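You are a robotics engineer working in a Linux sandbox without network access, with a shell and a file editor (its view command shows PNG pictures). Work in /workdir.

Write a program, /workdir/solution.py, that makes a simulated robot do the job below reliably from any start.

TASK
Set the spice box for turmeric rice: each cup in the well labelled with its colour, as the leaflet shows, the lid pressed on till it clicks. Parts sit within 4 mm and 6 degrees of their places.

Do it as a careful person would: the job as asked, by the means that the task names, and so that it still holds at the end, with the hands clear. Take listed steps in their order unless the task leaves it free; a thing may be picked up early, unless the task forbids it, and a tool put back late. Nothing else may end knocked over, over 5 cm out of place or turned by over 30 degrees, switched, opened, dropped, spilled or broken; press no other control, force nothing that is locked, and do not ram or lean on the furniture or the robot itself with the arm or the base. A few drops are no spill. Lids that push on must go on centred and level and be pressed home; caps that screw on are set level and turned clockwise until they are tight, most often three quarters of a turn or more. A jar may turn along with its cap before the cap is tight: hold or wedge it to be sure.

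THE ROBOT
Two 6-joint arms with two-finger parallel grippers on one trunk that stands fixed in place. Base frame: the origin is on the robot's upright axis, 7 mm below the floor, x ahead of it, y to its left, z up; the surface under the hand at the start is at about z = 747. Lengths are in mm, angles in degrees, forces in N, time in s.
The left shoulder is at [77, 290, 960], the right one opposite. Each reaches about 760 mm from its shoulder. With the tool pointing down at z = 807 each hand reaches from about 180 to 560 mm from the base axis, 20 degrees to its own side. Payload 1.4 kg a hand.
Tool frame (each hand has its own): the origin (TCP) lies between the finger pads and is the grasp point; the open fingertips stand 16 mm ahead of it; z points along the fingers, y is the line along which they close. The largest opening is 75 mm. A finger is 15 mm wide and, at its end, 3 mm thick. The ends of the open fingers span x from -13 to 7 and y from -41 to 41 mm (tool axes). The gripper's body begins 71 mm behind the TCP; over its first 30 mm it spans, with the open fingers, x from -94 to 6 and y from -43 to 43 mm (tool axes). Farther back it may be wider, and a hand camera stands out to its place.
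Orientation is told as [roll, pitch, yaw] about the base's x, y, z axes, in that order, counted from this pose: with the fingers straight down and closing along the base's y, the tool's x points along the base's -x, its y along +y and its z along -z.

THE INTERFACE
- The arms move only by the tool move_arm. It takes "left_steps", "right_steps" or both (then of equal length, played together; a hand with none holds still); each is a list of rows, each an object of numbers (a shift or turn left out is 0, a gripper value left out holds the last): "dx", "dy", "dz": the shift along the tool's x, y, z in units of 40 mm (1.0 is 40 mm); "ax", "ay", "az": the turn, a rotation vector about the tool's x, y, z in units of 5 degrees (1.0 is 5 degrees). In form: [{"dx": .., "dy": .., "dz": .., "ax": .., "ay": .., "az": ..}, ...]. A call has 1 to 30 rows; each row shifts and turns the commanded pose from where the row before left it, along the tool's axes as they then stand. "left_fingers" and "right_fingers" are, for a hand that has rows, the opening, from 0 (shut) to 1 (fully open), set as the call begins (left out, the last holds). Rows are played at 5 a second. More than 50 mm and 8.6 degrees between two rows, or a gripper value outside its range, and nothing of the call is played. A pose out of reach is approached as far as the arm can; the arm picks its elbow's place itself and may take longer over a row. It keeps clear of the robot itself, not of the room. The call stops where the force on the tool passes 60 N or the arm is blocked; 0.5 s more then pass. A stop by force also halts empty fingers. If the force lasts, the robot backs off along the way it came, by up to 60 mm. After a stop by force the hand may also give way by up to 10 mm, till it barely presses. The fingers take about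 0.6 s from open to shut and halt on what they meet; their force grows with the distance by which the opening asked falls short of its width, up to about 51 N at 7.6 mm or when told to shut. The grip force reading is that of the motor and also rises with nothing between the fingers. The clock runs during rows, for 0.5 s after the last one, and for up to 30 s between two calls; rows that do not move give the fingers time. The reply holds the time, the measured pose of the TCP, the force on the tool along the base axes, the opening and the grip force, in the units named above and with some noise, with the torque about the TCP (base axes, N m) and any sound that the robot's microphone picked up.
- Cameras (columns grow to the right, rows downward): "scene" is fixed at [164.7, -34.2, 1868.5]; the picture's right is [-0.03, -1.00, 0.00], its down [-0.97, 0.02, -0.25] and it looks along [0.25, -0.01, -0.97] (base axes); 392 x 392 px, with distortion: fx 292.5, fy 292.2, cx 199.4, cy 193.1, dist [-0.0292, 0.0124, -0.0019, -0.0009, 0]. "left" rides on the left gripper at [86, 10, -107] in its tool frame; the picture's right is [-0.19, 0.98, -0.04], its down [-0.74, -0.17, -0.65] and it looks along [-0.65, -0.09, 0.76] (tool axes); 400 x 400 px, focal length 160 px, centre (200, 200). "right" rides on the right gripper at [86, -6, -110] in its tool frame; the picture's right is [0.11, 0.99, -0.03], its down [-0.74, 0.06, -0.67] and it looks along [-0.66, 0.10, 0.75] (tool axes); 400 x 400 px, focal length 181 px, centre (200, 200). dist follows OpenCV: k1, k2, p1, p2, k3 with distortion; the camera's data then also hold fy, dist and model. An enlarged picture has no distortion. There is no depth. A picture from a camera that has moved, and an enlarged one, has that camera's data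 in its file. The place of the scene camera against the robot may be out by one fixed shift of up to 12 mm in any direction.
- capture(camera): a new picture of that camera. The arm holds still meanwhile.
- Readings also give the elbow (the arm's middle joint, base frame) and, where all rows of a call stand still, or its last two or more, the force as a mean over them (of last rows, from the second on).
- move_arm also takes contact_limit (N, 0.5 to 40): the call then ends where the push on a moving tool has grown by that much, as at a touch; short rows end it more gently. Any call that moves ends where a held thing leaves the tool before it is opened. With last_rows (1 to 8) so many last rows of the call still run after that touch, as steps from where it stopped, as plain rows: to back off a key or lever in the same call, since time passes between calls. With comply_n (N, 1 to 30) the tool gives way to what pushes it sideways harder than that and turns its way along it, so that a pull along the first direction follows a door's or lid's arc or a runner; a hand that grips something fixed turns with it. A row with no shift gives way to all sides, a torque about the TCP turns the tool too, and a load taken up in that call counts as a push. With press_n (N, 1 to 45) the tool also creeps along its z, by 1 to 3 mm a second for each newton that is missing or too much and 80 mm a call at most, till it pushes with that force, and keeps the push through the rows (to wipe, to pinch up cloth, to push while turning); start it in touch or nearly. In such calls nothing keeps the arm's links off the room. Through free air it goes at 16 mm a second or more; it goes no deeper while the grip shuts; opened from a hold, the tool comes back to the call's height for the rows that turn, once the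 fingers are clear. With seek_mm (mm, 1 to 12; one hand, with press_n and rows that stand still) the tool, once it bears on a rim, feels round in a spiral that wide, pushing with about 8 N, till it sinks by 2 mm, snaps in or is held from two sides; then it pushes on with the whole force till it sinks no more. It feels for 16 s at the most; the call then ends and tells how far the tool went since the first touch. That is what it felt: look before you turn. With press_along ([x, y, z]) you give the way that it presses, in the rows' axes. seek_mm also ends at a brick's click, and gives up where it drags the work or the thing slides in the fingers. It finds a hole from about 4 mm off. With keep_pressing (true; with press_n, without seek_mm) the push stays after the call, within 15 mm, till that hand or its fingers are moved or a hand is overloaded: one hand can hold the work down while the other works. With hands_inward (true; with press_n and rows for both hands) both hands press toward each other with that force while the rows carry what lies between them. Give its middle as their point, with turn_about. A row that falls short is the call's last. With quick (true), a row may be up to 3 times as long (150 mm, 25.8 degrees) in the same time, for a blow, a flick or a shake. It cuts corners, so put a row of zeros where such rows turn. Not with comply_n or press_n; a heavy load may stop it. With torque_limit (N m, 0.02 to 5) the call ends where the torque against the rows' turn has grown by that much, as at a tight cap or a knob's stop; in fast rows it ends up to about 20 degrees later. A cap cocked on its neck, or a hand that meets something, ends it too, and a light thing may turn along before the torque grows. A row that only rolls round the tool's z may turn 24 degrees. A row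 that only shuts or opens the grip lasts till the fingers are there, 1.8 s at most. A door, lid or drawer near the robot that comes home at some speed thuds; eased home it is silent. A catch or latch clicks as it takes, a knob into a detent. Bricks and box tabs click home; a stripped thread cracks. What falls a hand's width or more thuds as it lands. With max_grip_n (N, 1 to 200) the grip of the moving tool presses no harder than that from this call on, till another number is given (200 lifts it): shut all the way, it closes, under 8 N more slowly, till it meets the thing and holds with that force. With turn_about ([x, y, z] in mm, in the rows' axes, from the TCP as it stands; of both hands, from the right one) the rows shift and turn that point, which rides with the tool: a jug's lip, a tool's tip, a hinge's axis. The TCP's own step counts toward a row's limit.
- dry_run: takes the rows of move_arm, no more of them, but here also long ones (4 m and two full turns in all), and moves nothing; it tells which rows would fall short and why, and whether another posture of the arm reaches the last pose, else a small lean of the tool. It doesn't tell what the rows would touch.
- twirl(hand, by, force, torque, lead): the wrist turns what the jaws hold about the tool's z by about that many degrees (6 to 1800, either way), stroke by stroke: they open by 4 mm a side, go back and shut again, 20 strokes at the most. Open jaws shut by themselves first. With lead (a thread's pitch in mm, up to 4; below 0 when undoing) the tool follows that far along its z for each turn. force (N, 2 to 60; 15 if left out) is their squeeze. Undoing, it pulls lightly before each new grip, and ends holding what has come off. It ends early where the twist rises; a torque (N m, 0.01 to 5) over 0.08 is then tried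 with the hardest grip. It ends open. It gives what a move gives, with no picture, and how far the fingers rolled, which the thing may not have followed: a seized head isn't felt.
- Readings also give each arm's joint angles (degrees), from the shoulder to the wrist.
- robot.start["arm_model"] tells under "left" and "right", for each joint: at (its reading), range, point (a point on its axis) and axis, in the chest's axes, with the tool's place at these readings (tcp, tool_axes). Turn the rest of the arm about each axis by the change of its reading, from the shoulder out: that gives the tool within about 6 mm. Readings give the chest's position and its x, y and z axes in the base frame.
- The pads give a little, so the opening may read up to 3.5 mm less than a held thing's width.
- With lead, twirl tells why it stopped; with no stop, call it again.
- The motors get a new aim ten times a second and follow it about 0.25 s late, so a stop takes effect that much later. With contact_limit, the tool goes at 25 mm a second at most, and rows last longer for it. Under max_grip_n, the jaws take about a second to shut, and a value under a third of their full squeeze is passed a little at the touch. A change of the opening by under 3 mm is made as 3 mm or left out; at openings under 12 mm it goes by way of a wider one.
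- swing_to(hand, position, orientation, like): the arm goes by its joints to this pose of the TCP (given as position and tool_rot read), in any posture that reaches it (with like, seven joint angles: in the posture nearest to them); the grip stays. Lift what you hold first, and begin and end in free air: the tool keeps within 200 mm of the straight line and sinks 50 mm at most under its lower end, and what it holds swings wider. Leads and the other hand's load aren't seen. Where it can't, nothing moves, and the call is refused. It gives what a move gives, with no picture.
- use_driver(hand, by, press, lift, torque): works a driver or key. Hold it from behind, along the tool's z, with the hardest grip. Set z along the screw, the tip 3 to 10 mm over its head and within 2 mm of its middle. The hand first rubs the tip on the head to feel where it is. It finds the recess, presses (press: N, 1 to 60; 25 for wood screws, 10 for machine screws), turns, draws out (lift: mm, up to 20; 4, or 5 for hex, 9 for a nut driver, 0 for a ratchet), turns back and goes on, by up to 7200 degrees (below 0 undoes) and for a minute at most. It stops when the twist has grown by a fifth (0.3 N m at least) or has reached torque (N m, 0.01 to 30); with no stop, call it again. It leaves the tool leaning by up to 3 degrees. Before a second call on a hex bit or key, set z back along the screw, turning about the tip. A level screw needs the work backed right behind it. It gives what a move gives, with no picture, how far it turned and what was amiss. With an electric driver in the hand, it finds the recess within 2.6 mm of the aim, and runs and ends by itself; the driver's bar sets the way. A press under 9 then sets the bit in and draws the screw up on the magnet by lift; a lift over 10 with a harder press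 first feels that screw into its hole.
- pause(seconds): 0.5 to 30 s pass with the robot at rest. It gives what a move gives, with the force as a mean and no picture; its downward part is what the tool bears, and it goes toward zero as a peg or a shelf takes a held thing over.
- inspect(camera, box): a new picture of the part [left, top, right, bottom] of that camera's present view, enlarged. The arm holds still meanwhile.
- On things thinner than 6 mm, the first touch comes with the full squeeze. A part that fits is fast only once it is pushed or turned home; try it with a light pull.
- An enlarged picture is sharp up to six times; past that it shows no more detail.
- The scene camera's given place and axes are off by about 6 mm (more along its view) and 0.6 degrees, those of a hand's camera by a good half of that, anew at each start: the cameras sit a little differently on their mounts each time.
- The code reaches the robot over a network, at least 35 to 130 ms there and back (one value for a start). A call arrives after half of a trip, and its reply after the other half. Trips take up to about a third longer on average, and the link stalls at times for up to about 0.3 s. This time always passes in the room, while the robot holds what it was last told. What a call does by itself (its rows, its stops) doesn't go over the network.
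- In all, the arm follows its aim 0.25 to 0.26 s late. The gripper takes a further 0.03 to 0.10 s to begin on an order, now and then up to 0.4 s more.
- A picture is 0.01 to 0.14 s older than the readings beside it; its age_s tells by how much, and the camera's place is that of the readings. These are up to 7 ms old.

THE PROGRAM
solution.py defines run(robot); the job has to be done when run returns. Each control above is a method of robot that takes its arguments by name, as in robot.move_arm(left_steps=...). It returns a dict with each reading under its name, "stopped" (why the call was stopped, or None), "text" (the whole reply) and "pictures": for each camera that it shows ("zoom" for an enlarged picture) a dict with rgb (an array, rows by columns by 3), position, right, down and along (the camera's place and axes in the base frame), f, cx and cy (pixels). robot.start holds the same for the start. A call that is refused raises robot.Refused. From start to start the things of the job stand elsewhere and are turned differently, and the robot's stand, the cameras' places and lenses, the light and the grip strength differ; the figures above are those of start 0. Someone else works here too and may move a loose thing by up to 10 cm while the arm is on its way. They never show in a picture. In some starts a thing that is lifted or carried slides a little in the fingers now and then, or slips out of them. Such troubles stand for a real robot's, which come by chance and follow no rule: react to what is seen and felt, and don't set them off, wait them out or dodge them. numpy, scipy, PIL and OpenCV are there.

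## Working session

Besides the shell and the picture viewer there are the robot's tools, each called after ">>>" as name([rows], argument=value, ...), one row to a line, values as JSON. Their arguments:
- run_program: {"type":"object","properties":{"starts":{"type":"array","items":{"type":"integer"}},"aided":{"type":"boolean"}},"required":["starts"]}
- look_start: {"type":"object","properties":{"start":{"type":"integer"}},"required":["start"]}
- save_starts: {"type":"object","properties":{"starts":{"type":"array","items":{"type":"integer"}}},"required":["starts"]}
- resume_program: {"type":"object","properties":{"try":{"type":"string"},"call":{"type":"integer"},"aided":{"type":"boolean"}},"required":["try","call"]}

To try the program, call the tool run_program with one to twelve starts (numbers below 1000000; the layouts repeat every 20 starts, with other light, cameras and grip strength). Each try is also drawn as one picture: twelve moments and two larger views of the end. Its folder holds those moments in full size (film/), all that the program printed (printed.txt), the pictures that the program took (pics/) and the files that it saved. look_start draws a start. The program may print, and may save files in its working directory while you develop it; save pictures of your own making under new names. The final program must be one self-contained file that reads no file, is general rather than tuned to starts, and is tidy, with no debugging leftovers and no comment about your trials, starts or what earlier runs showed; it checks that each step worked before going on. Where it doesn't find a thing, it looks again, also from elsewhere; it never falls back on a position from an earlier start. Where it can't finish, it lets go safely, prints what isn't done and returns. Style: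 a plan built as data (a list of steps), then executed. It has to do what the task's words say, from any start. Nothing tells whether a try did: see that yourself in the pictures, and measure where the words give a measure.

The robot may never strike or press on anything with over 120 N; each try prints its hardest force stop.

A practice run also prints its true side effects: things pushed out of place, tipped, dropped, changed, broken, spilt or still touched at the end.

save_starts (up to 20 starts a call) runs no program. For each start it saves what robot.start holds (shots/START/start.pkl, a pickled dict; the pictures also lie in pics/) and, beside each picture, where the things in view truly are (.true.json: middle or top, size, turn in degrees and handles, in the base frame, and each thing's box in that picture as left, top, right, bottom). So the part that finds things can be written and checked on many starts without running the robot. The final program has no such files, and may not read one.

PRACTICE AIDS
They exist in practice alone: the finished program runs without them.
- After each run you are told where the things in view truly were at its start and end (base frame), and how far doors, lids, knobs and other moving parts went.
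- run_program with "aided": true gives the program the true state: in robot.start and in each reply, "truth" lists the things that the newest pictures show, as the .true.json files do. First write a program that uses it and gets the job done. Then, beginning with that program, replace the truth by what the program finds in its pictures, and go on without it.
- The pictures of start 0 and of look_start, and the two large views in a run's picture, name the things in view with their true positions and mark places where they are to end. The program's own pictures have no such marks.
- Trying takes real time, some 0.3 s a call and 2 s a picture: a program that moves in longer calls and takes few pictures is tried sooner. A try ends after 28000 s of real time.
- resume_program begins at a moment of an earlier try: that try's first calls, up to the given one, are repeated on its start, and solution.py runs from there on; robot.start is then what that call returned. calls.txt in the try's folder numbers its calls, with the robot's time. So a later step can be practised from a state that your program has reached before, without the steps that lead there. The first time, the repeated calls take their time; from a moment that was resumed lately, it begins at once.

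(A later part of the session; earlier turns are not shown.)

```bash
cd /workdir && cat src/c_arm.py
```

```text
# ---------------------------------------------------------------- the arms
# Joints, in radians: swing, shoulder (from upright), elbow (from straight), wrist pitch, wrist
# yaw and roll.

SHOULDER_OUT, UPPER_ARM, FOREARM, WRIST, HAND, CRANK = 20.0, 264.0, 252.3, 74.0, 166.3, 44.0
JOINT_MIN = np.radians([-100, -80, 12, -70, -80, -115])
JOINT_MAX = np.radians([100, 112, 150, 99.5, 80, 115])
JOINT_FRICTION = np.radians([0.1, 0.18, 0.18, 0.1, 0.1, 0.1])  # how far a joint trails its aim
JOINT_STIFFNESS = np.array([80e3, 80e3, 80e3, 10e3, 10e3, 10e3])  # N mm per radian
FULL_OPENING = 75.0


def forward(joints):
    """The tool's pose, from the shoulder's axis, at these joint angles."""
    swing, shoulder, elbow, pitch, yaw, roll = joints
    out, side = level(swing), level(swing + np.pi / 2)
    upper, fore, wrist = (np.sin(a) * out + np.cos(a) * UP
                          for a in np.cumsum([shoulder, elbow, pitch]))
    z, normal = np.cos(yaw) * wrist + np.sin(yaw) * side, np.cross(side, wrist)
    x = np.cos(roll) * normal + np.sin(roll) * np.cross(z, normal)
    return from_axes(SHOULDER_OUT * out + UPPER_ARM * upper + FOREARM * fore + WRIST * wrist
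                     + HAND * z + CRANK * x, x, z)


def backward(poses):
    """The joint angles for tool poses from the shoulder's axis; out of reach the elbow is straight."""
    x, z = poses[..., :3, 0], poses[..., :3, 2]
    hand = poses[..., :3, 3] - HAND * z - CRANK * x
    swing = np.arctan2(hand[..., 1], hand[..., 0])
    out, side = level(swing), level(swing + np.pi / 2)
    yaw = np.arcsin(np.clip((z * side).sum(axis=-1), -1, 1))
    slope = np.arctan2((z * out).sum(axis=-1), z[..., 2]) % (2 * np.pi)
    normal = np.cos(slope)[..., None] * out - np.sin(slope)[..., None] * UP
    roll = np.arctan2((np.cross(normal, x) * z).sum(axis=-1), (normal * x).sum(axis=-1))
    ahead = length(hand[..., :2]) - WRIST * np.sin(slope) - SHOULDER_OUT
    above = hand[..., 2] - WRIST * np.cos(slope)
    elbow = np.arccos(np.clip((ahead ** 2 + above ** 2 - UPPER_ARM ** 2 - FOREARM ** 2)
                              / (2 * UPPER_ARM * FOREARM), -1, 1))
    shoulder = np.arctan2(ahead, above) - np.arctan2(FOREARM * np.sin(elbow),
                                                     UPPER_ARM + FOREARM * np.cos(elbow))
    return np.stack([swing, shoulder, elbow, slope - shoulder - elbow, yaw, roll], axis=-1)


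def row_between(first, second):
    step = inverse(first) @ second
    values = np.r_[step[:3, 3] / 40, np.degrees(turn_between(np.eye(4), step)) / 5]
    return dict(zip(("dx", "dy", "dz", "ax", "ay", "az"), map(float, values)))


class Arm:
    """One arm with its camera. Poses are true ones: the readings with the joint offsets added."""

    def __init__(self, robot, name):
        self.robot, self.name = robot, name
        axis = robot.start["arm_model"][name]["point"][0]
        self.base = np.array([axis[0], axis[1], 0.0]) + robot.start["chest position"]
        self.outward = np.sign(axis[1])
        self.offsets = np.zeros(6)      # true joint angles less those read
        self.mount_error = np.eye(4)    # true camera pose from the one given
        self.trim = np.zeros(6)         # what the aim needs on top of a goal to get there
        self.empty_trim = self.trim     # the trim before the hand took up a load
        self.drift = np.zeros(6)        # the way each joint last went
        self.heard = ""
        self.held = None                # pose of what the hand holds, in the tool frame
        self.read(robot.start)
        self.aim = self.motor_pose      # the commanded pose
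        self.goal = self.joints         # the joint readings last asked for
        self.mount = inverse(self.motor_pose) @ given_pose(robot.start["pictures"][name])

    def read(self, reply):
        turn = Rotation.from_euler("xyz", reply[self.name + "_tool_rot"], degrees=True)
        self.motor_pose = frame(reply[self.name + "_position"], turn.as_rotvec()) @ frame(turn=(0, np.pi, 0))
        self.joints = backward(shifted(self.motor_pose, -self.base))
        self.opening = reply[self.name + "_width"]
        self.force = np.array(reply[self.name + "_contact_force"])
        self.heard += " ".join(line for line in reply["text"].splitlines() if line.startswith("heard"))

    def pose_at(self, joints):
        return shifted(forward(joints + self.offsets), self.base)

    def joints_for(self, poses):
        return backward(shifted(poses, -self.base)) - self.offsets

    @property
    def pose(self):
        return self.pose_at(self.joints)

    @property
    def target(self):
        return self.pose_at(self.goal)

    def heading_to(self, point):
        return np.arctan2(point[1] - self.base[1], point[0] - self.base[0])

    def distance_to(self, points):
        return length(points[..., :2] - self.base[:2])

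    def leeway(self, poses):
        """Degrees to the nearest joint limit at each pose; below zero it is out of reach."""
        joints = self.joints_for(poses)
        elbow = joints[..., 2] + self.offsets[2] - JOINT_MIN[2]
        return np.degrees(np.minimum(np.minimum(joints - JOINT_MIN, JOINT_MAX - joints).min(axis=-1), elbow))

    # -- moving

    def path(self, end, stride):
        """Joint readings along an arc round the shoulder, drawn in wherever it is out of reach."""
        start = self.target
        first, last = self.heading_to(start[:3, 3]), self.heading_to(end[:3, 3])
        near, far = (frame(turn=-a * UP) @ shifted(pose, -self.base)
                     for a, pose in ((first, start), (last, end)))
        turn = turn_between(near, far)
        degrees = np.degrees(length(turn) + abs(last - first))
        count = int(np.ceil(max(length(end[:3, 3] - start[:3, 3]) / stride, degrees / 5, 1)))
        path = []
        for share in (1 - np.cos(np.pi * np.arange(1, count + 1) / count)) / 2:
            heading = first + share * (last - first)
            between = frame(near[:3, 3] + share * (far - near)[:3, 3], share * turn) @ shifted(near, -near[:3, 3])
            pose = frame(self.base, heading * UP) @ between
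            options = shifted(np.tile(pose, (60, 1, 1)), -2.0 * np.arange(60)[:, None] * level(heading))
            within = self.joints_for(options[np.argmax(self.leeway(options) >= 0)])
            path.append(np.clip(within, JOINT_MIN, JOINT_MAX))
        return path

    def play(self, path, rest=1, opening=None, **options):
        """Send the arm through these joint readings; then it stands still for some rows."""
        rows = []
        for joints in path:
            change = joints - self.goal
            self.drift = np.where(np.abs(change) > 2e-4, np.sign(change), self.drift)
            aim = shifted(forward(joints + self.trim + JOINT_FRICTION * self.drift), self.base)
            shift, turn = aim[:3, 3] - self.aim[:3, 3], turn_between(self.aim, aim)
            pieces = int(max(length(shift) / 48, np.degrees(length(turn)) / 8.3)) + 1
            for _ in range(pieces):
                after = frame(self.aim[:3, 3] + shift / pieces, turn / pieces) @ shifted(self.aim, -self.aim[:3, 3])
                rows.append(row_between(self.aim, after))
                self.aim = after
            self.goal = joints
        rows += [{"dx": 0.0}] * rest
        if opening is not None:
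            options[self.name + "_fingers"] = float(np.clip(opening / FULL_OPENING, 0, 1))
        for first in range(0, len(rows), 30):
            try:
                reply = self.robot.move_arm(**{self.name + "_steps": rows[first:first + 30]}, **options)
                self.read(reply)
                halt = reply["stopped"] or ("short" in reply["text"] and "out of reach")
            except self.robot.Refused as refusal:
                halt = refusal
            if halt:
                self.aim, self.goal, self.trim = self.motor_pose, self.joints, np.zeros(6)
                raise Trouble(f"the {self.name} arm was stopped: {halt}")

    def move(self, pose, stride=28.0, rest=1, opening=None):
        self.play(self.path(pose, stride), rest, opening)

    def learn(self, most=0.1):
        """Take up what the soft joints have left undone of the last move."""
        self.trim = np.clip(self.trim + 0.8 * (self.goal - self.joints), -most, most)

    def relax(self):
        """Ask for no more than to stay where the hand is, without its load."""
        self.goal, self.trim, self.drift = self.joints, self.empty_trim, np.zeros(6)
        self.play([self.goal])

    def push(self, point, force):
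        """Lean with a force at a point, by aiming each joint as far beyond as its spring needs."""
        local = apply(inverse(self.pose), point)
        levers = np.array([apply(self.pose_at(self.joints + nudge), local) - point for nudge in 1e-4 * np.eye(6)])
        self.goal, self.drift = self.joints, np.zeros(6)
        self.trim = self.empty_trim + 1e4 * levers @ force / JOINT_STIFFNESS
        self.play([self.goal], rest=2)

    def settle(self, pose, within=1.0, stride=15.0, tries=5):
        """Move to a pose in free air and correct until the readings are there."""
        for _ in range(tries):
            self.move(pose, stride)
            if length((self.pose - pose)[:3, 3] * (1, 1, 0.4)) < within:
                return
            self.learn()

    def rise_to(self, z, stride=15.0):
        if self.target[2, 3] < z - 1:
            self.move(at_height(self.target, z), stride, rest=0)

    def travel(self, pose, safe_z, opening=None):
        """Go up to a safe height, over, and down to the pose."""
        self.rise_to(safe_z)
        self.move(at_height(pose, max(pose[2, 3], safe_z)), opening=opening)
        if pose[2, 3] < safe_z:
            self.move(pose, 15.0)

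    def park(self, safe_z):
        heading = self.outward * np.radians(25)
        home = tool_pose(self.base + 240 * level(heading) + 20 * UP, heading, np.radians(5))
        if length((self.target - home)[:3, 3]) > 5:
            self.travel(home, safe_z)

    def open_to(self, opening):
        self.play([], 3, opening)

    def shut(self, newtons):
        self.empty_trim = self.trim
        self.play([], 2, 0.0, max_grip_n=newtons)

    # -- looking

    def look(self, point=None, radius=None):
        """A picture of this hand's camera: all of its view, or enlarged round a ball."""
        whole = self.robot.start["pictures"][self.name]
        size = whole["rgb"].shape[0]
        half = size / 2
        if point is not None:
            camera = self.pose @ self.mount @ self.mount_error
            local = apply(inverse(camera), point)
            ring = np.cross(unit(local), level(np.linspace(0, 2 * np.pi, 16)))
            ring = local + radius * unit(ring)
            pixels = (whole["cx"], whole["cy"]) + whole["f"] * ring[:, :2] / np.maximum(ring[:, 2:], 1)
            low, high = np.clip([pixels.min(axis=0), pixels.max(axis=0)], 0, size)
            half = int(max((high - low).max() / 2, size / 11))
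        if half > 0.45 * size:
            picture = self.robot.capture(camera=self.name)["pictures"][self.name]
        else:
            column, row = (int(v) for v in np.clip((low + high) / 2, half, size - half))
            box = [column - half, row - half, column + half, row + half]
            picture = self.robot.inspect(camera=self.name, box=box)["pictures"]["zoom"]
        self.joints = backward(shifted(given_pose(picture) @ inverse(self.mount), -self.base))
        return View(picture, self.pose @ self.mount @ self.mount_error, self.pose, self.opening)

    def viewpoint(self, point, distance, slant, turn, safe_z):
        """The reachable pose nearest to a wished view of a point: from that far, slanted that many
        degrees from overhead, and from that many degrees round it."""
        slants = np.arange(15, 63, 3) if self.held is None else 196 - lean_of(self.target)
        far, slants, turns = np.meshgrid(distance + np.arange(-100, 260, 20), slants,
                                         turn * np.linspace(0, 1, 6))
        headings = self.heading_to(point) + np.radians(turns)
        sight = tool_pose(point, headings, np.radians(slants))[..., :3, 2]
        poses = tool_pose(point - far[..., None] * sight, headings, np.radians(slants - 16))
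        poses = shifted(poses, -poses[..., :3, :3] @ self.mount[:3, 3])
        usable = (self.leeway(poses) > 8) & (poses[..., 2, 3] >= safe_z) & (poses[..., 0, 3] > 270)
        cost = np.abs(slants - slant) + 0.4 * np.abs(turns - turn) + 0.1 * np.abs(far - distance) + 1e3 * ~usable
        return poses[np.unravel_index(cost.argmin(), cost.shape)] if usable.any() else None


def given_pose(picture):
    axes = np.column_stack([picture["right"], picture["down"], picture["along"]])
    return frame(picture["position"], Rotation.from_matrix(axes).as_rotvec())


Sighting = namedtuple("Sighting", "arm joints box size")  # box: its pose from the camera at that size


def calibrate(arms, sightings, box, size, size_spread):
    """Find the joint offsets and camera mounts under which all sightings show one level box.

    Sets them in the arms; returns the box's pose, the parts' size and the worst misfit in mm.
    """
    spread = np.r_[np.radians([1, 1, 1, 3, 3, 3]), 2.0, 2.0, 2.5, np.radians([0.3, 0.3, 0.3])]
    heading = np.arctan2(box[1, 0], box[0, 0])

    def unpack(values):
        for arm, own in zip(arms, values[5:].reshape(len(arms), 12) * spread):
            arm.offsets, arm.mount_error = own[:6], frame(own[6:9], own[9:])
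        return (frame(box[:3, 3] + values[:3], (heading + np.radians(values[3])) * UP),
                size * (1 + size_spread * values[4]))

    def misfits(values):
        pose, true_size = unpack(values)
        rows = []
        for arm, joints, seen, assumed in sightings:
            seen = shifted(seen, seen[:3, 3] * (true_size / assumed - 1))
            seen = arm.pose_at(joints) @ arm.mount @ arm.mount_error @ seen
            rows.append(np.r_[(seen - pose)[:3, 3], 4 * np.degrees(turn_between(pose, seen))])
        return np.array(rows)

    values = least_squares(lambda v: np.r_[misfits(v).ravel() / 0.8, v[4:]], np.zeros(5 + 12 * len(arms))).x
    return *unpack(values), np.abs(misfits(values)).max()
```

```bash
cd /workdir && cat src/d_scene.py
```

```text
# ---------------------------------------------------------------- what is on the table

# The least share of a drawing that has to be found in a picture.
BOX_SUPPORT, NEW_CUP_SUPPORT, CUP_SUPPORT, LID_SUPPORT = 0.63, 0.68, 0.52, 0.6
GAUGE_VIEWS = ((290, 22, 0), (230, 38, 60), (200, 52, 0), (230, 38, -60))  # distance, slant, turn
MAP_CELL = 5


class Scene:
    """What the hand cameras have found out about the things on the table."""

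    def __init__(self, robot):
        self.arms = [Arm(robot, "left"), Arm(robot, "right")]
        self.size, self.table_z, self.safe_z = 1.0, ROUGH_TABLE_Z, ROUGH_TABLE_Z + 125
        self.box = self.lid = None
        self.well_of = {}       # spice: its well, in the box's proportions
        self.seated = {}        # spice: foot of its seated cup, in the box's proportions
        self.loose = {}         # spice: pose of a cup that stands anywhere else
        self.in_hand = None     # the spice whose cup was last taken, or "lid"
        self.clicked = False    # whether the lid has been heard to click
        self.bare = np.zeros(table_grid(0, MAP_CELL).shape[:2], bool)

    @property
    def holder(self):
        return next((arm for arm in self.arms if arm.held is not None), None)

    def lose(self, arm):
        """Take note that what a hand held has fallen, most likely straight down."""
        below = frame(at_height(arm.pose @ arm.held, self.table_z)[:3, 3])
        if self.in_hand == "lid":
            self.lid = below
        else:
            self.loose[self.in_hand] = below
        arm.held, arm.trim = None, arm.empty_trim

    def in_box(self, foot, box=None):
        return (self.box if box is None else box) @ frame(foot * self.size)

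    def over_box(self, point):
        return length((point - self.box[:3, 3])[:2]) < BOX_R * self.size

    def seated_tubes(self):
        return [cup_tube(self.in_box(foot), self.size) for foot in self.seated.values()]

    def box_tubes(self, box):
        return [Tube(box, BOX_INNER_R * self.size, BOX_R * self.size, 0.0, BOX_H * self.size)]

    def obstacles(self, but=None):
        """Upright tubes that stand for the table and all the parts but one."""
        tubes = [Tube(frame(self.table_z * UP), -1e4, 1e4, 0.0, 3.0)]
        tubes += [cup_tube(pose, self.size) for spice, pose in self.loose.items() if spice != but]
        if but != "box":
            tubes += self.box_tubes(self.box) + self.seated_tubes()
        if but != "lid" and self.lid is not None:
            tubes += lid_tubes(self.lid, self.size)
        return tubes

    def box_drawing(self, cover=()):
        return Drawing(partial(box_outline, feet=list(self.seated.values())), self.size, cover)

    def cover_of_box(self, arm):
        """The tubes by which the lid, or a cup in the hand, may block that hand's view of the box."""
        if arm.held is None:
            return lid_tubes(self.lid, self.size) if self.in_hand == "lid" else []
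        if self.in_hand == "lid":
            return lid_tubes(arm.pose @ arm.held, self.size)
        return [cup_tube(arm.pose @ arm.held, self.size, less=-1.5)._replace(bottom=-1.5)]

    def bring(self, arm, pose, opening=None):
        """Take a hand to a pose, with the other one out of its way."""
        for other in self.arms:
            if other is not arm:
                other.park(self.safe_z)
        arm.travel(pose, self.safe_z, opening)

    def bare_round(self, radius):
        """For each cell of the map, the share of a disc round it that is bare table."""
        return correlate(self.bare, ring_kernel(-MAP_CELL, radius, MAP_CELL)[0])

    def free_spots(self):
        """Poses on bare table, handy for both arms, where a cup can stand for a new grip."""
        grid = table_grid(self.table_z, MAP_CELL)
        room = distance_from(grid + 10 * UP, self.obstacles()[1:])
        farthest = np.maximum(*(arm.distance_to(grid) for arm in self.arms))
        score = np.minimum(room, 80) - 0.3 * np.abs(farthest - 440)
        usable = (self.bare_round(2 * CUP_R) > 0.99) & (room > 2 * CUP_R) & (grid[..., 0] > 280)
        return [frame(spot) for spot in peaks(np.where(usable, score, -1e3), grid, -1e2, 45, 8)]

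    def box_can_slide(self, shift):
        """Whether the box would meet nothing but bare table on a way."""
        grid = table_grid(self.table_z, MAP_CELL)
        offsets = (grid - self.box[:3, 3])[..., :2]
        along = np.clip(offsets @ shift[:2] / (shift @ shift), 0, 1)
        swept = length(offsets - along[..., None] * shift[:2]) < BOX_R * self.size + 8
        swept &= length(offsets) > BOX_R * self.size + 25
        return (swept & ~self.bare).sum() < 12 and distance_from(grid[swept], self.obstacles("box")[1:]).min() > 0

    # -- searching

    def overviews(self, hints):
        """Wide views: of the hinted places from three sides, then of the whole table.

        Hints may be added meanwhile.
        """
        arms = [self.holder] if self.holder else self.arms
        sweep = [arm.base + 480 * level(np.radians(angle) * arm.outward)
                 for angle in (-10, 20, -45) for arm in arms[::-1]]
        wishes = [(place, 0) for place in sweep]
        for _ in range(12):
            while hints:
                place = hints.pop()
                wishes[:0] = [(place, turn) for turn in (0, 45, -45)]
            if not wishes:
                return
            place, turn = wishes.pop(0)
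            place = np.r_[place[:2], self.table_z + 35]
            arm = min(arms, key=lambda arm: arm.distance_to(place))
            pose = arm.viewpoint(place, 240 if self.holder else 370, 21, turn, self.safe_z)
            if pose is not None:
                self.bring(arm, pose, None if self.holder else FULL_OPENING)
                yield arm, self.wide_view(arm)

    def wide_view(self, arm):
        view = arm.look()
        self.bare |= bare_table(view, self.table_z, MAP_CELL)
        return view

    def fit_box_near(self, arm, top_middle):
        view = arm.look(top_middle - 15 * UP, 1.45 * BOX_R * self.size)
        feet = list(self.seated.values())
        return view, fit_unknown_box(view, top_middle, self.size, feet, self.cover_of_box(arm))

    def find_box(self):
        top = self.table_z + BOX_H * self.size
        if self.box is None:
            hints = wooden_rounds(self.arms[0].look(), top, hollow=False)[:1]
        else:
            hints = [self.box[:3, 3]]
        for arm, overview in self.overviews(hints):
            for middle in wooden_rounds(overview, top, hollow=False):
                view, fit = self.fit_box_near(arm, middle)
                if fit.support > BOX_SUPPORT and abs(fit.pose[2, 3] - self.table_z) < 70:
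                    self.box = self.turned_as_labelled(view, fit.pose) if self.well_of else fit.pose
                    return
        raise Trouble("the box was not found")

    def turned_as_labelled(self, view, box):
        """Of the six ways that the box may be turned, the one with every colour in its place."""
        def misfit(pose):
            seen, wanted = [], []
            for spice, well in self.well_of.items():
                filled = spice in self.seated
                points = apply(pose, self.size * disc(well + filled * (CUP_H - 2) * UP, LABEL_R - 4))
                cover = self.box_tubes(pose) + [cup_tube(self.in_box(foot, pose), self.size, less=3)
                                                for foot in self.seated.values()]
                colours = view.colours(points[~hidden(points, view.eye, cover)])
                if len(colours) > 20:
                    seen.append(tint(np.median(colours, axis=0), 100.0))
                    wanted.append((SPICE_COLOURS if filled else LABEL_COLOURS)[spice])
            return np.var(np.subtract(seen, wanted), axis=0).sum() if len(seen) > 4 else np.inf

        return min((box @ frame(turn=k * np.pi / 3 * UP) for k in range(6)), key=misfit)

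    def gauge_arms(self):
        """Look at the box from several sides with each hand, and make their views agree."""
        self.find_box()
        sightings, box = [], self.box
        for arm in sorted(self.arms, key=lambda arm: arm.distance_to(box[:3, 3])):
            for wish in GAUGE_VIEWS:
                top = np.r_[box[:2, 3], self.table_z + BOX_H]
                pose = arm.viewpoint(top, *wish, self.safe_z)
                if pose is None:
                    continue
                self.bring(arm, pose)
                view, fit = self.fit_box_near(arm, top)
                if fit.support > BOX_SUPPORT:
                    sixths = np.round(turn_between(fit.pose, box)[2] / (np.pi / 3))
                    seen = inverse(view.camera) @ fit.pose @ frame(turn=sixths * np.pi / 3 * UP)
                    sightings.append(Sighting(arm, arm.joints, seen, self.size))
            if sum(sighting.arm is arm for sighting in sightings) < 3:
                raise Trouble(f"the {arm.name} hand lost sight of the box")
        self.box, size, misfit = calibrate(self.arms, sightings, box, self.size, 0.1)
        if misfit > 5:
            raise Trouble("the views of the box don't agree")
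        self.size, self.table_z = size, self.box[2, 3]
        self.safe_z = self.table_z + (BOX_H + CUP_H) * size + 20
        self.bare[:] = False

    def read_labels(self):
        """Learn which well is labelled for which spice."""
        costs = 0.0
        for arm, _ in self.overviews([self.box[:3, 3]]):
            view = arm.look(apply(self.box, DECK_H * UP), 1.15 * BOX_R * self.size)
            fit = self.box_drawing().locate(self.box, view, 10)
            if fit.support < BOX_SUPPORT:
                break
            tints = label_tints(view, fit.pose, self.size)
            if tints is not None:
                costs = costs + np.array([mismatch(seen, LABEL_COLOURS) for seen in tints])
                order, lead = best_assignment(costs)
                if lead > 0.15:
                    self.well_of = {SPICES[k]: well for k, well in zip(order, WELLS)}
                    return
        raise Trouble("the wells' labels could not be read")

    def find_lid(self):
        left = self.arms[0]
        hint = left.base + 470 * level(np.radians(12)) if self.lid is None else self.lid[:3, 3]
        levels = (LID_H, LID_H + BOX_H) if self.in_hand == "lid" else (LID_H,)
        for arm, overview in self.overviews([hint]):
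            for top in self.table_z + self.size * np.array(levels):
                for middle in wooden_rounds(overview, top, hollow=True) + wooden_rounds(overview, top, hollow=False):
                    view = arm.look(middle, 1.35 * LID_R * self.size)
                    fit = fit_round(Drawing(lid_outline, self.size), view, middle, LID_H)
                    if fit.support > LID_SUPPORT and -15 < fit.pose[2, 3] - self.table_z < levels[-1] + 2:
                        self.lid = fit.pose
                        return
        raise Trouble("the lid was not found")

    def look_down_on_box(self):
        """Bring the nearer hand over the box, and tell which it is."""
        for arm, _ in self.overviews([self.box[:3, 3]]):
            return arm
        raise Trouble("no hand gets a view of the box")

    def map_table(self):
        """Look for bare table between the arms."""
        next(self.overviews([(self.arms[0].base + self.arms[1].base) / 2 + (300, 0, 0)]), None)

    def cup_under(self, arm, rim, cover):
        """The pose and the tint of the cup that seems to have its rim at a point, if there is one."""
        view = arm.look(rim - 10 * UP, 2.1 * CUP_R)
        in_box = self.over_box(rim)
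        foot_z = self.table_z + (FLOOR_H + 6 if in_box else 3)
        guess = frame(on_level(view.eye, rim, foot_z + CUP_H * self.size) - CUP_H * self.size * UP)
        fit = Drawing(cup_outline, self.size, cover).locate(guess, view, 15, 15 if in_box else 3)
        seen = spice_tint(view, fit.pose, self.size, cover)
        if fit.support < NEW_CUP_SUPPORT or abs(fit.pose[2, 3] - foot_z) > 22 or seen is None:
            return None
        return fit.pose if in_box else frame(on_level(view.eye, fit.pose[:3, 3], foot_z)), seen

    def find_cups(self):
        """Find all the cups that are not yet seated, and tell them apart."""
        wanted = [k for k, spice in enumerate(SPICES) if spice not in self.seated]
        hints = [np.mean(list(self.loose.values()), axis=0)[:3, 3]] if self.loose else []
        poses, costs = [], []
        for count, (arm, overview) in enumerate(self.overviews(hints)):
            rims = small_rounds(overview, self.table_z + CUP_H * self.size + 3, self.size)
            for rim in sorted(rims, key=lambda rim: length(rim - overview.eye)):
                cover = [cup_tube(pose, self.size) for pose in poses] + self.seated_tubes()
                if distance_from(rim - 10 * UP, cover) > 12:
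                    found = self.cup_under(arm, rim, cover + self.box_tubes(self.box))
                    if found:
                        poses.append(found[0])
                        costs.append(mismatch(found[1], SPICE_COLOURS)[wanted])
            if len(poses) >= len(wanted):
                order, _ = best_assignment(np.transpose(costs))
                self.loose = {SPICES[k]: poses[n] for k, n in zip(wanted, order)}
                return
            tubes = [cup_tube(pose, self.size) for pose in poses]
            missed = [pose for pose in self.loose.values() if distance_from(pose[:3, 3], tubes) > 0]
            if count == 0 and (missed or poses):
                hints.append(np.mean(missed or poses, axis=0)[:3, 3])
        raise Trouble(f"only {len(poses)} of {len(wanted)} cups were found standing")

    # -- looking closely

    def see_box(self, arm, reach=0.0):
        """Bring the box's pose up to date from where the hand is."""
        view = arm.look(apply(self.box, DECK_H * UP), 1.05 * BOX_R * self.size + reach)
        drawing = self.box_drawing(self.cover_of_box(arm))
        fit = drawing.locate(self.box, view, reach) if reach else drawing.fit(self.box, view, 2.0)
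        if fit.support < BOX_SUPPORT:
            raise Trouble("the box is not where it was")
        self.box = fit.pose

    def see_cup(self, arm, guess, reach, cover):
        view = arm.look(apply(guess, CUP_H / 2 * UP), 1.45 * CUP_R * self.size + reach)
        fit = Drawing(cup_outline, self.size, cover).locate(guess, view, reach, 6.0)
        if fit.support < CUP_SUPPORT:
            raise Trouble("the cup is not where it was")
        return fit.pose

    def see_lid(self, arm, guess, reach):
        fit = Drawing(lid_outline, self.size).locate(guess, arm.look(), reach)
        if fit.support < LID_SUPPORT:
            raise Trouble("the lid is not where it was")
        return fit.pose


def on_level(eye, point, z):
    """Where the line of sight to a point meets a height."""
    return eye + (point - eye) * (z - eye[2]) / (point[2] - eye[2])


def best_assignment(costs):
    """The cheapest choice of a column for each row, and its lead over the next best."""
    rows, columns = linear_sum_assignment(costs)
    rivals = []
    for row, column in zip(rows, columns):
        barred = np.array(costs)
        barred[row, column] = 1e3
        rivals.append(barred[linear_sum_assignment(barred)].sum())
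    return columns, min(rivals) - costs[rows, columns].sum()
```

```bash
cd /workdir && cat src/e_reach.py src/g_plan.py dev/dbg.py
```

```text
# ---------------------------------------------------------------- choosing how to hold things

PINCH = np.array([2.0, 0.0, 15.0])  # the tool's point that lies on the axis of what it holds
TILTS = np.radians(np.arange(0, 46, 3))
TURNS = np.radians(np.arange(-85, 86, 5))
CAMERA_ROOM = 24.0
CUP_BITES = {17.0: 0.0, 13.0: 0.8}  # how far the fingertips go below a rim, and the cost of that
KNOB_BITES = {23.0: 0.0}
WIDE_GAP, NARROW_GAP = 6.0, 2.5     # between an open finger and a cup, outside the box and in it
HOOK_OPENING = 62.0
REGRIP_COST = 1.5
WORST_WELL_COST = 5.0

Grip = namedtuple("Grip", "arm bite tilt")
Stance = namedtuple("Stance", "cost heading")


def pinching(point, heading, tilt):
    """Tool poses with the fingertips at a point."""
    poses = tool_pose(point, heading, tilt)
    return shifted(poses, -poses[..., :3, :3] @ PINCH)


def carrying(arm, seat, heading, above=0.0):
    """The tool's pose, at a heading, that has the held part upright over a seat."""
    tool = inverse(arm.held)
    jaws = (seat @ tool)[:3, 1]
    return seat @ frame(above * UP, wrapped(heading - np.arctan2(-jaws[0], jaws[1])) * UP) @ tool


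def finger_points(opening):
    """Points on the wedge-shaped fingers, in the tool frame."""
    return np.array([(x, side * (opening / 2 + y), 16 - back)
                     for back in (0, 5, 10, 13, 16, 19, 22, 25, 29, 35, 45, 60)
                     for x in np.linspace(-3 - 0.72 * back, 6.5, 3) for side in (-1, 1)
                     for y in (0, 3 + 0.25 * back + 0.2 * max(back - 23, 0))])


def distance_from(points, tubes):
    """How far each point is from the nearest of some upright tubes; below zero it is inside."""
    nearest = np.full(points.shape[:-1], 100.0)
    for tube in tubes:
        local = points - tube.pose[:3, 3]
        radius = length(local[..., :2])
        beside, above = np.maximum(tube.inner - radius, radius - tube.outer), local[..., 2] - tube.top
        outside = np.hypot(np.maximum(beside, 0), np.maximum(above, 0))
        nearest = np.minimum(nearest, outside + np.minimum(np.maximum(beside, above), 0))
    return nearest


def clearance(arm, poses, opening, tubes):
    """The room that the fingers and the camera have at each of a list of poses."""
    points = np.vstack([arm.mount[:3, 3], finger_points(opening)])
    room = distance_from(points @ poses[:, :3, :3].transpose(0, 2, 1) + poses[:, None, :3, 3], tubes)
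    room[:, 0] -= CAMERA_ROOM
    return room.min(axis=1)


def awkwardness(arm, poses, opening, tubes, margin=1.5):
    """A cost for working at each pose: infinite where the arm can't reach it or has no room."""
    leeway = np.minimum(arm.leeway(poses), arm.leeway(shifted(poses, 55 * UP)) + 3)
    reached = leeway > 3 + 2 * margin
    room = np.full(leeway.shape, -100.0)
    room[reached] = clearance(arm, poses[reached], opening, tubes)
    tilt = np.degrees(np.arccos(-poses[..., 2, 2]))
    cost = (0.15 * np.maximum(18 - leeway, 0) + np.maximum(4 - room, 0) + 0.1 * np.maximum(12 - room, 0)
            + 0.02 * np.abs(tilt - 12) + 0.1 * np.maximum(tilt - 24, 0))
    return np.where(room > margin, cost, np.inf)


def grips_at(scene, top, bites, opening, tubes):
    """The best stance for each grip by which a part can be held with its top at a point."""
    found = {}
    for arm in scene.arms:
        headings = arm.heading_to(top) + TURNS
        for bite, extra in bites.items():
            poses = pinching(top - bite * UP, headings, TILTS[:, None])
            costs = awkwardness(arm, poses, opening, tubes) + 0.7 * np.abs(TURNS) + extra
            found.update({Grip(arm, bite, tilt): Stance(row.min(), headings[row.argmin()])
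                          for tilt, row in zip(TILTS, costs) if row.min() < np.inf})
    return found


def stance_to_put(arm, seat, opening, tubes):
    """The best stance in which a hand can stand what it holds on a seat."""
    headings = arm.heading_to(seat[:3, 3]) + TURNS
    poses = np.array([carrying(arm, seat, heading) for heading in headings])
    costs = awkwardness(arm, poses, opening, tubes, margin=-0.5) + 0.7 * np.abs(TURNS)
    return Stance(costs.min(), headings[costs.argmin()])


def shared_grip(here, there):
    """The cost of the best grip that serves at two places, and that grip."""
    costs = {grip: here[grip].cost + there[grip].cost for grip in here if grip in there}
    grip = min(costs, key=costs.get, default=None)
    return costs.get(grip, np.inf), grip


def cup_opening(scene, cup):
    return 2 * (CUP_R * scene.size + (NARROW_GAP if scene.over_box(cup[:3, 3]) else WIDE_GAP))


def cup_grips(scene, spice, cup):
    top = apply(cup, CUP_H * scene.size * UP)
    return grips_at(scene, top, CUP_BITES, cup_opening(scene, cup), scene.obstacles(but=spice))


def stations(scene, spice):
    """Where a cup may be put next, its well or a free spot, with the cost of going on from there."""
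    well = scene.in_box(scene.well_of[spice])
    at_well = cup_grips(scene, spice, well)
    found = [(well, at_well, 0.0)]
    for spot in scene.free_spots():
        at_spot = cup_grips(scene, spice, spot)
        found.append((spot, at_spot, REGRIP_COST + shared_grip(at_spot, at_well)[0]))
    return found


def worst_well(scene, shift):
    """The cost of the hardest of the empty wells, if the box were shifted."""
    box, worst = shifted(scene.box, shift), 0.0
    cups = {spice: scene.in_box(well, box) for spice, well in scene.well_of.items()}
    for count, spice in enumerate(SPICES):
        if spice not in scene.seated:
            tubes = scene.box_tubes(box) + [cup_tube(cups[other], scene.size) for other in SPICES[:count]]
            grips = grips_at(scene, apply(cups[spice], CUP_H * scene.size * UP), CUP_BITES,
                             2 * (CUP_R * scene.size + NARROW_GAP), tubes)
            worst = max(worst, min((stance.cost for stance in grips.values()), default=np.inf))
    return worst


def hook_for(scene, heading):
    """The cost, arm and pose for hooking two fingers behind the box's wall, to pull against a heading."""
    turns, insets, tilts = np.meshgrid(np.radians(np.arange(-15, 16, 5)), np.arange(44, 76, 4), TILTS)
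    tips = apply(scene.box, (DECK_H * scene.size + 6) * UP) - scene.size * insets[..., None] * level(heading + turns)
    poses = pinching(tips, heading + turns, tilts)
    costs = np.array([awkwardness(arm, poses, HOOK_OPENING, scene.obstacles()) + 3 * np.abs(turns)
                      - 0.02 * insets for arm in scene.arms])
    best = np.unravel_index(costs.argmin(), costs.shape)
    return costs[best], scene.arms[best[0]], poses[best[1:]]


def plan_pull(scene):
    """The shortest free pull of the box that brings its wells within reach: arm, hook and shift."""
    middle = scene.box[:3, 3]
    headings = np.linspace(*(arm.heading_to(middle) for arm in scene.arms), 5)
    hooks = [(heading, *hook_for(scene, heading)) for heading in headings]
    options = []
    for distance in range(30, 211, 15):
        for heading, cost, arm, hook in hooks:
            shift = -distance * level(heading)
            if cost < np.inf and scene.box_can_slide(shift):
                options.append((worst_well(scene, shift), arm, hook, shift))
        options.sort(key=lambda option: option[0])
        if options and options[0][0] < 0.7 * WORST_WELL_COST:
            break
    return options[0] if options else (np.inf, None, None, None)


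# ---------------------------------------------------------------- the plan

Step = namedtuple("Step", "what action")
PLAN = [
    Step("find the box and gauge the arms on it", Scene.gauge_arms),
    Step("read the wells' labels", Scene.read_labels),
    Step("find the lid", Scene.find_lid),
    Step("find free room on the table", Scene.map_table),
    Step("find the cups", Scene.find_cups),
    *(Step(f"put the {spice} cup in its well", partial(place_cup, spice=spice)) for spice in SPICES),
    Step("check all the cups", check_cups),
    Step("press the lid on till it clicks", fit_lid),
    Step("take the hands away", withdraw),
]
ATTEMPTS = 5


def recover(scene):
    """Lift the hands clear and look again for whatever had been found."""
    arm = scene.holder
    if arm is not None:
        arm.play([], rest=5)
        if arm.opening < 15:
            scene.lose(arm)
        elif scene.clicked:
            return
    for arm in scene.arms:
        arm.rise_to(scene.safe_z, stride=8.0)
    scene.bare[:] = False
    if scene.holder is None and scene.lid is not None:
        scene.find_lid()
    if scene.box is not None:
        scene.find_box()
    if scene.loose:
        scene.map_table()
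        if scene.holder is None:
            scene.find_cups()


def carry_out(scene, step):
    """Try a step, with a new look round after each failure. Tells whether it got done."""
    for attempt in range(ATTEMPTS):
        try:
            if attempt:
                recover(scene)
            step.action(scene)
            return True
        except Trouble as trouble:
            print(f"{step.what}: {trouble}")
    return False


def run(robot):
    scene = Scene(robot)
    for count, step in enumerate(PLAN):
        if not carry_out(scene, step):
            print("Not done: " + "; ".join(step.what for step in PLAN[count:]))
            return
    print("The spice box is set and its lid has clicked.")


# ================================================================ DEBUG ADD-ON
import pickle, time, traceback, os, sys
np.set_printoptions(suppress=True, precision=2, linewidth=200)
DBG = dict(truth={}, views=[], n=0, scene=None, pic=None, t0=time.time())
LOGF = open('log.txt', 'w')
def note(*a):
    print('[%d]' % DBG['n'], *a, file=LOGF, flush=True)
class Spy:
    def __init__(s, robot):
        s._r = robot; s.start = robot.start; s.Refused = robot.Refused; s._t(robot.start)
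    def _t(s, r):
        t = r.get('truth')
        if t:
            t = t['things'] if isinstance(t, dict) else t
            for x in t:
                x.setdefault('tilt', 0); x.setdefault('yaw', 0)
                o = DBG['truth'].get(x['name'])
                if o and (np.abs(np.subtract(o['centre'], x['centre'])).max() > 1.5 or abs(o['tilt']-x['tilt'])>1):
                    note('      TRUTH', x['name'], x['centre'], 'tilt', x['tilt'], 'yaw', x['yaw'])
                    DBG['truth'][x['name']] = x
                elif not o: DBG['truth'][x['name']] = x
            DBG['now'] = {x['name']: x for x in t}
    def __getattr__(s, name):
        f = getattr(s._r, name)
        def call(**k):
            r = f(**k); DBG['n'] += 1
            if r.get('pictures'): s._t(r)
            odd = [l for l in r['text'].split('\n') if not l.startswith(('left_', 'right_', 'chest', 'left joints', 'right joints', 'time'))]
            if name not in ('capture', 'inspect') and (odd or r.get('stopped')): note('   REPLY', name, r.get('stopped'), odd)
            return r
        return call
_vi = View.__init__
def _view(s, picture, camera, tool, opening):
    _vi(s, picture, camera, tool, opening); s.n = DBG['n']
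    sc = DBG['scene']
    s.rec = dict(n=s.n, pic={k: v for k, v in picture.items() if k != 'rgb'}, camera=camera, tool=tool, opening=opening, truth=DBG.get('now'), fits=[], size=sc.size, table_z=sc.table_z, who=[f.name for f in traceback.extract_stack()[-7:-2] if f.name != 'wrapped_'])
    DBG['views'].append(s.rec)
View.__init__ = _view
_fit = Drawing.fit
def _f(s, guess, view, *a, **k):
    f = _fit(s, guess, view, *a, **k); o = s.outline
    view.rec['fits'].append(dict(kind=getattr(o, 'func', o).__name__, feet=getattr(o, 'keywords', {}).get('feet'), size=s.size, cover=[tuple(t) for t in s.cover], guess=guess, args=(a, k), pose=f.pose, support=f.support, count=f.count))
    return f
Drawing.fit = _f
def lastfit():
    v = DBG['views'][-1]
    if not v['fits']: return ''
    f = max([f for f in v['fits'] if f['kind'] == v['fits'][-1]['kind']], key=lambda f: f['support'])
    return '%s sup %.2f/%d at %s lean %.1f' % (f['kind'][:3], f['support'], f['count'], f['pose'][:3, 3].round(1), lean_of(f['pose']))
def brief(x):
    if isinstance(x, Arm): return x.name
    if isinstance(x, np.ndarray): return str(x[:3, 3].round(1)) if x.shape == (4, 4) else (str(x.round(2)) if x.size < 10 else 'arr')
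    if isinstance(x, (float, np.floating)): return '%.2f' % x
    if isinstance(x, (str, int, bool)) or x is None: return str(x)
    if isinstance(x, (tuple, list)) and len(x) < 9 and not (x and isinstance(x[0], (Tube, Sighting))): return '(' + ', '.join(brief(y) for y in x) + ')'
    return '.'
def watch(owner, name, after=None, before=False):
    g = globals()
    if (name not in g if owner is None else not hasattr(owner, name)): return
    f = g[name] if owner is None else getattr(owner, name)
    def wrapped_(*a, **k):
        if before: note('>>', name, *[brief(x) for x in a])
        try: r = f(*a, **k)
        except Trouble as t:
            note('  !!', name, t, lastfit()); raise
        if after: note('  ', name, after(r, *a))
        return r
    if owner is None: g[name] = wrapped_
    else: setattr(owner, name, wrapped_)
DBG['plays'] = []
_pl = Arm.play
def _p(s, *a, **k):
    try: _pl(s, *a, **k)
    finally: DBG['plays'].append(dict(n=DBG['n'], arm=s.name, aim=backward(shifted(s.aim, -s.base)), joints=s.joints, goal=s.goal, trim=s.trim, force=s.force, who=[f.name for f in traceback.extract_stack()[-7:-1] if f.name != 'wrapped_'], offsets=s.offsets, base=s.base))
Arm.play = _p
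_si = Scene.__init__
def _s(s, robot): DBG['scene'] = s; _si(s, robot)
Scene.__init__ = _s
def tpos(n):
    t = DBG['truth'].get(n); return np.r_[t['centre'][:2], t['foot_top_z'][0]] if t else np.full(3, np.nan)
RING = ["chilli powder", "curry leaf", "peanut", "cumin", "mustard seed", "urad dal"]
def ringok(s):
    a = [np.arctan2(s.well_of[k][1], s.well_of[k][0]) for k in RING]
    return 'RING_OK' if np.allclose(wrapped(np.diff(a)), np.pi / 3) and not s.well_of['turmeric'][:2].any() else 'RING_BAD'
for n in ('fit_box_near', 'see_box', 'see_cup', 'see_lid'): watch(Scene, n, lambda r, *a: lastfit())
watch(Scene, 'find_box', lambda r, s: (s.box[:3, 3], tpos('spice box')), True)
watch(Scene, 'read_labels', lambda r, s: ringok(s), True)
watch(Scene, 'find_lid', lambda r, s: (lastfit(), s.lid[:3, 3] - tpos('spice box lid')), True)
watch(Scene, 'find_cups', lambda r, s: ' '.join('%s %s' % (k[:4], (p[:3, 3] - np.nan_to_num(tpos(k + ' cup'))).round()) for k, p in s.loose.items()), True)
watch(None, 'calibrate', lambda r, arms, *a: 'box %s dia %.1f (true %s) misfit %.2f ' % (r[0][:3, 3], r[1] * 206, DBG['truth'].get('spice box', {}).get('size'), r[2]) + ' '.join(str(np.degrees(x.offsets)) + str(x.mount_error[:3, 3]) for x in arms))
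watch(None, 'best_assignment', lambda r, c: (r[0], 'lead %.2f' % r[1], np.array(c)[np.arange(len(c)), r[0]]))
watch(None, 'spice_tint', lambda r, *a: (r, lastfit()))
watch(None, 'small_rounds', lambda r, *a: len(r))
watch(None, 'wooden_rounds', lambda r, *a: r)
for n in ('take', 'seat_cup', 'set_down', 'slide_box', 'steer_in', 'press_home', 'let_go', 'place_cup', 'fit_lid', 'lid_is_home', 'check_cups', 'recover'): watch(None, n, lambda r, *a: 'done ' + brief(r), True)
watch(None, 'offset_from_seat', lambda r, sc, arm, *a: '%s  lag %s' % (r, (arm.target - arm.pose)[:3, 3].round(1)))
watch(None, 'best_route', lambda r, *a: brief(r))
watch(Arm, 'settle', lambda r, s, p, *a: '%s err %s rot %s' % (s.name, (s.pose - p)[:3, 3], np.degrees(turn_between(p, s.pose))))
watch(Arm, 'shut', lambda r, s, *a: (s.opening, 'size', round(DBG['scene'].size * 48, 1)))
watch(Arm, 'push', lambda r, s, *a: (a, s.force, (s.pose - s.target)[:3, 3], np.degrees(turn_between(s.target, s.pose))))
watch(None, 'see_held', lambda r, arm, *a: 'top in tool %s lean %.1f' % (apply(arm.held, CUP_H * DBG['scene'].size * UP), lean_of(arm.pose @ arm.held)))
watch(None, 'is_seated', lambda r, sc, arm, sp: (sp, r, (sc.seated[sp] - sc.well_of[sp]) if r else brief(inverse(sc.in_box(sc.well_of[sp])) @ sc.loose[sp])))
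watch(None, 'lid_is_home', lambda r, sc: brief(inverse(sc.in_box(LID_SEAT)) @ sc.lid))
watch(None, 'label_tints', lambda r, *a: None if r is None else np.round(r, 2).tolist())
watch(None, 'plan_pull', lambda r, *a: brief(r))
if 'PLAN' in globals():
    def _re(a):
        if isinstance(a, partial): return partial(_re(a.func), **a.keywords)
        return getattr(Scene, a.__name__, None) or globals()[a.__name__]
    PLAN = [Step(s.what, _re(s.action)) for s in PLAN]
if 'run' in globals(): _run = run
def run(robot):
    try: _run(Spy(robot))
    except Exception:
        note(traceback.format_exc()); print(traceback.format_exc()[-600:])
    note('END real %.0f s' % (time.time() - DBG['t0']))
    pickle.dump(dict(views=DBG['views'], truth=DBG['truth'], plays=DBG['plays']), open('views.pkl', 'wb'))
```

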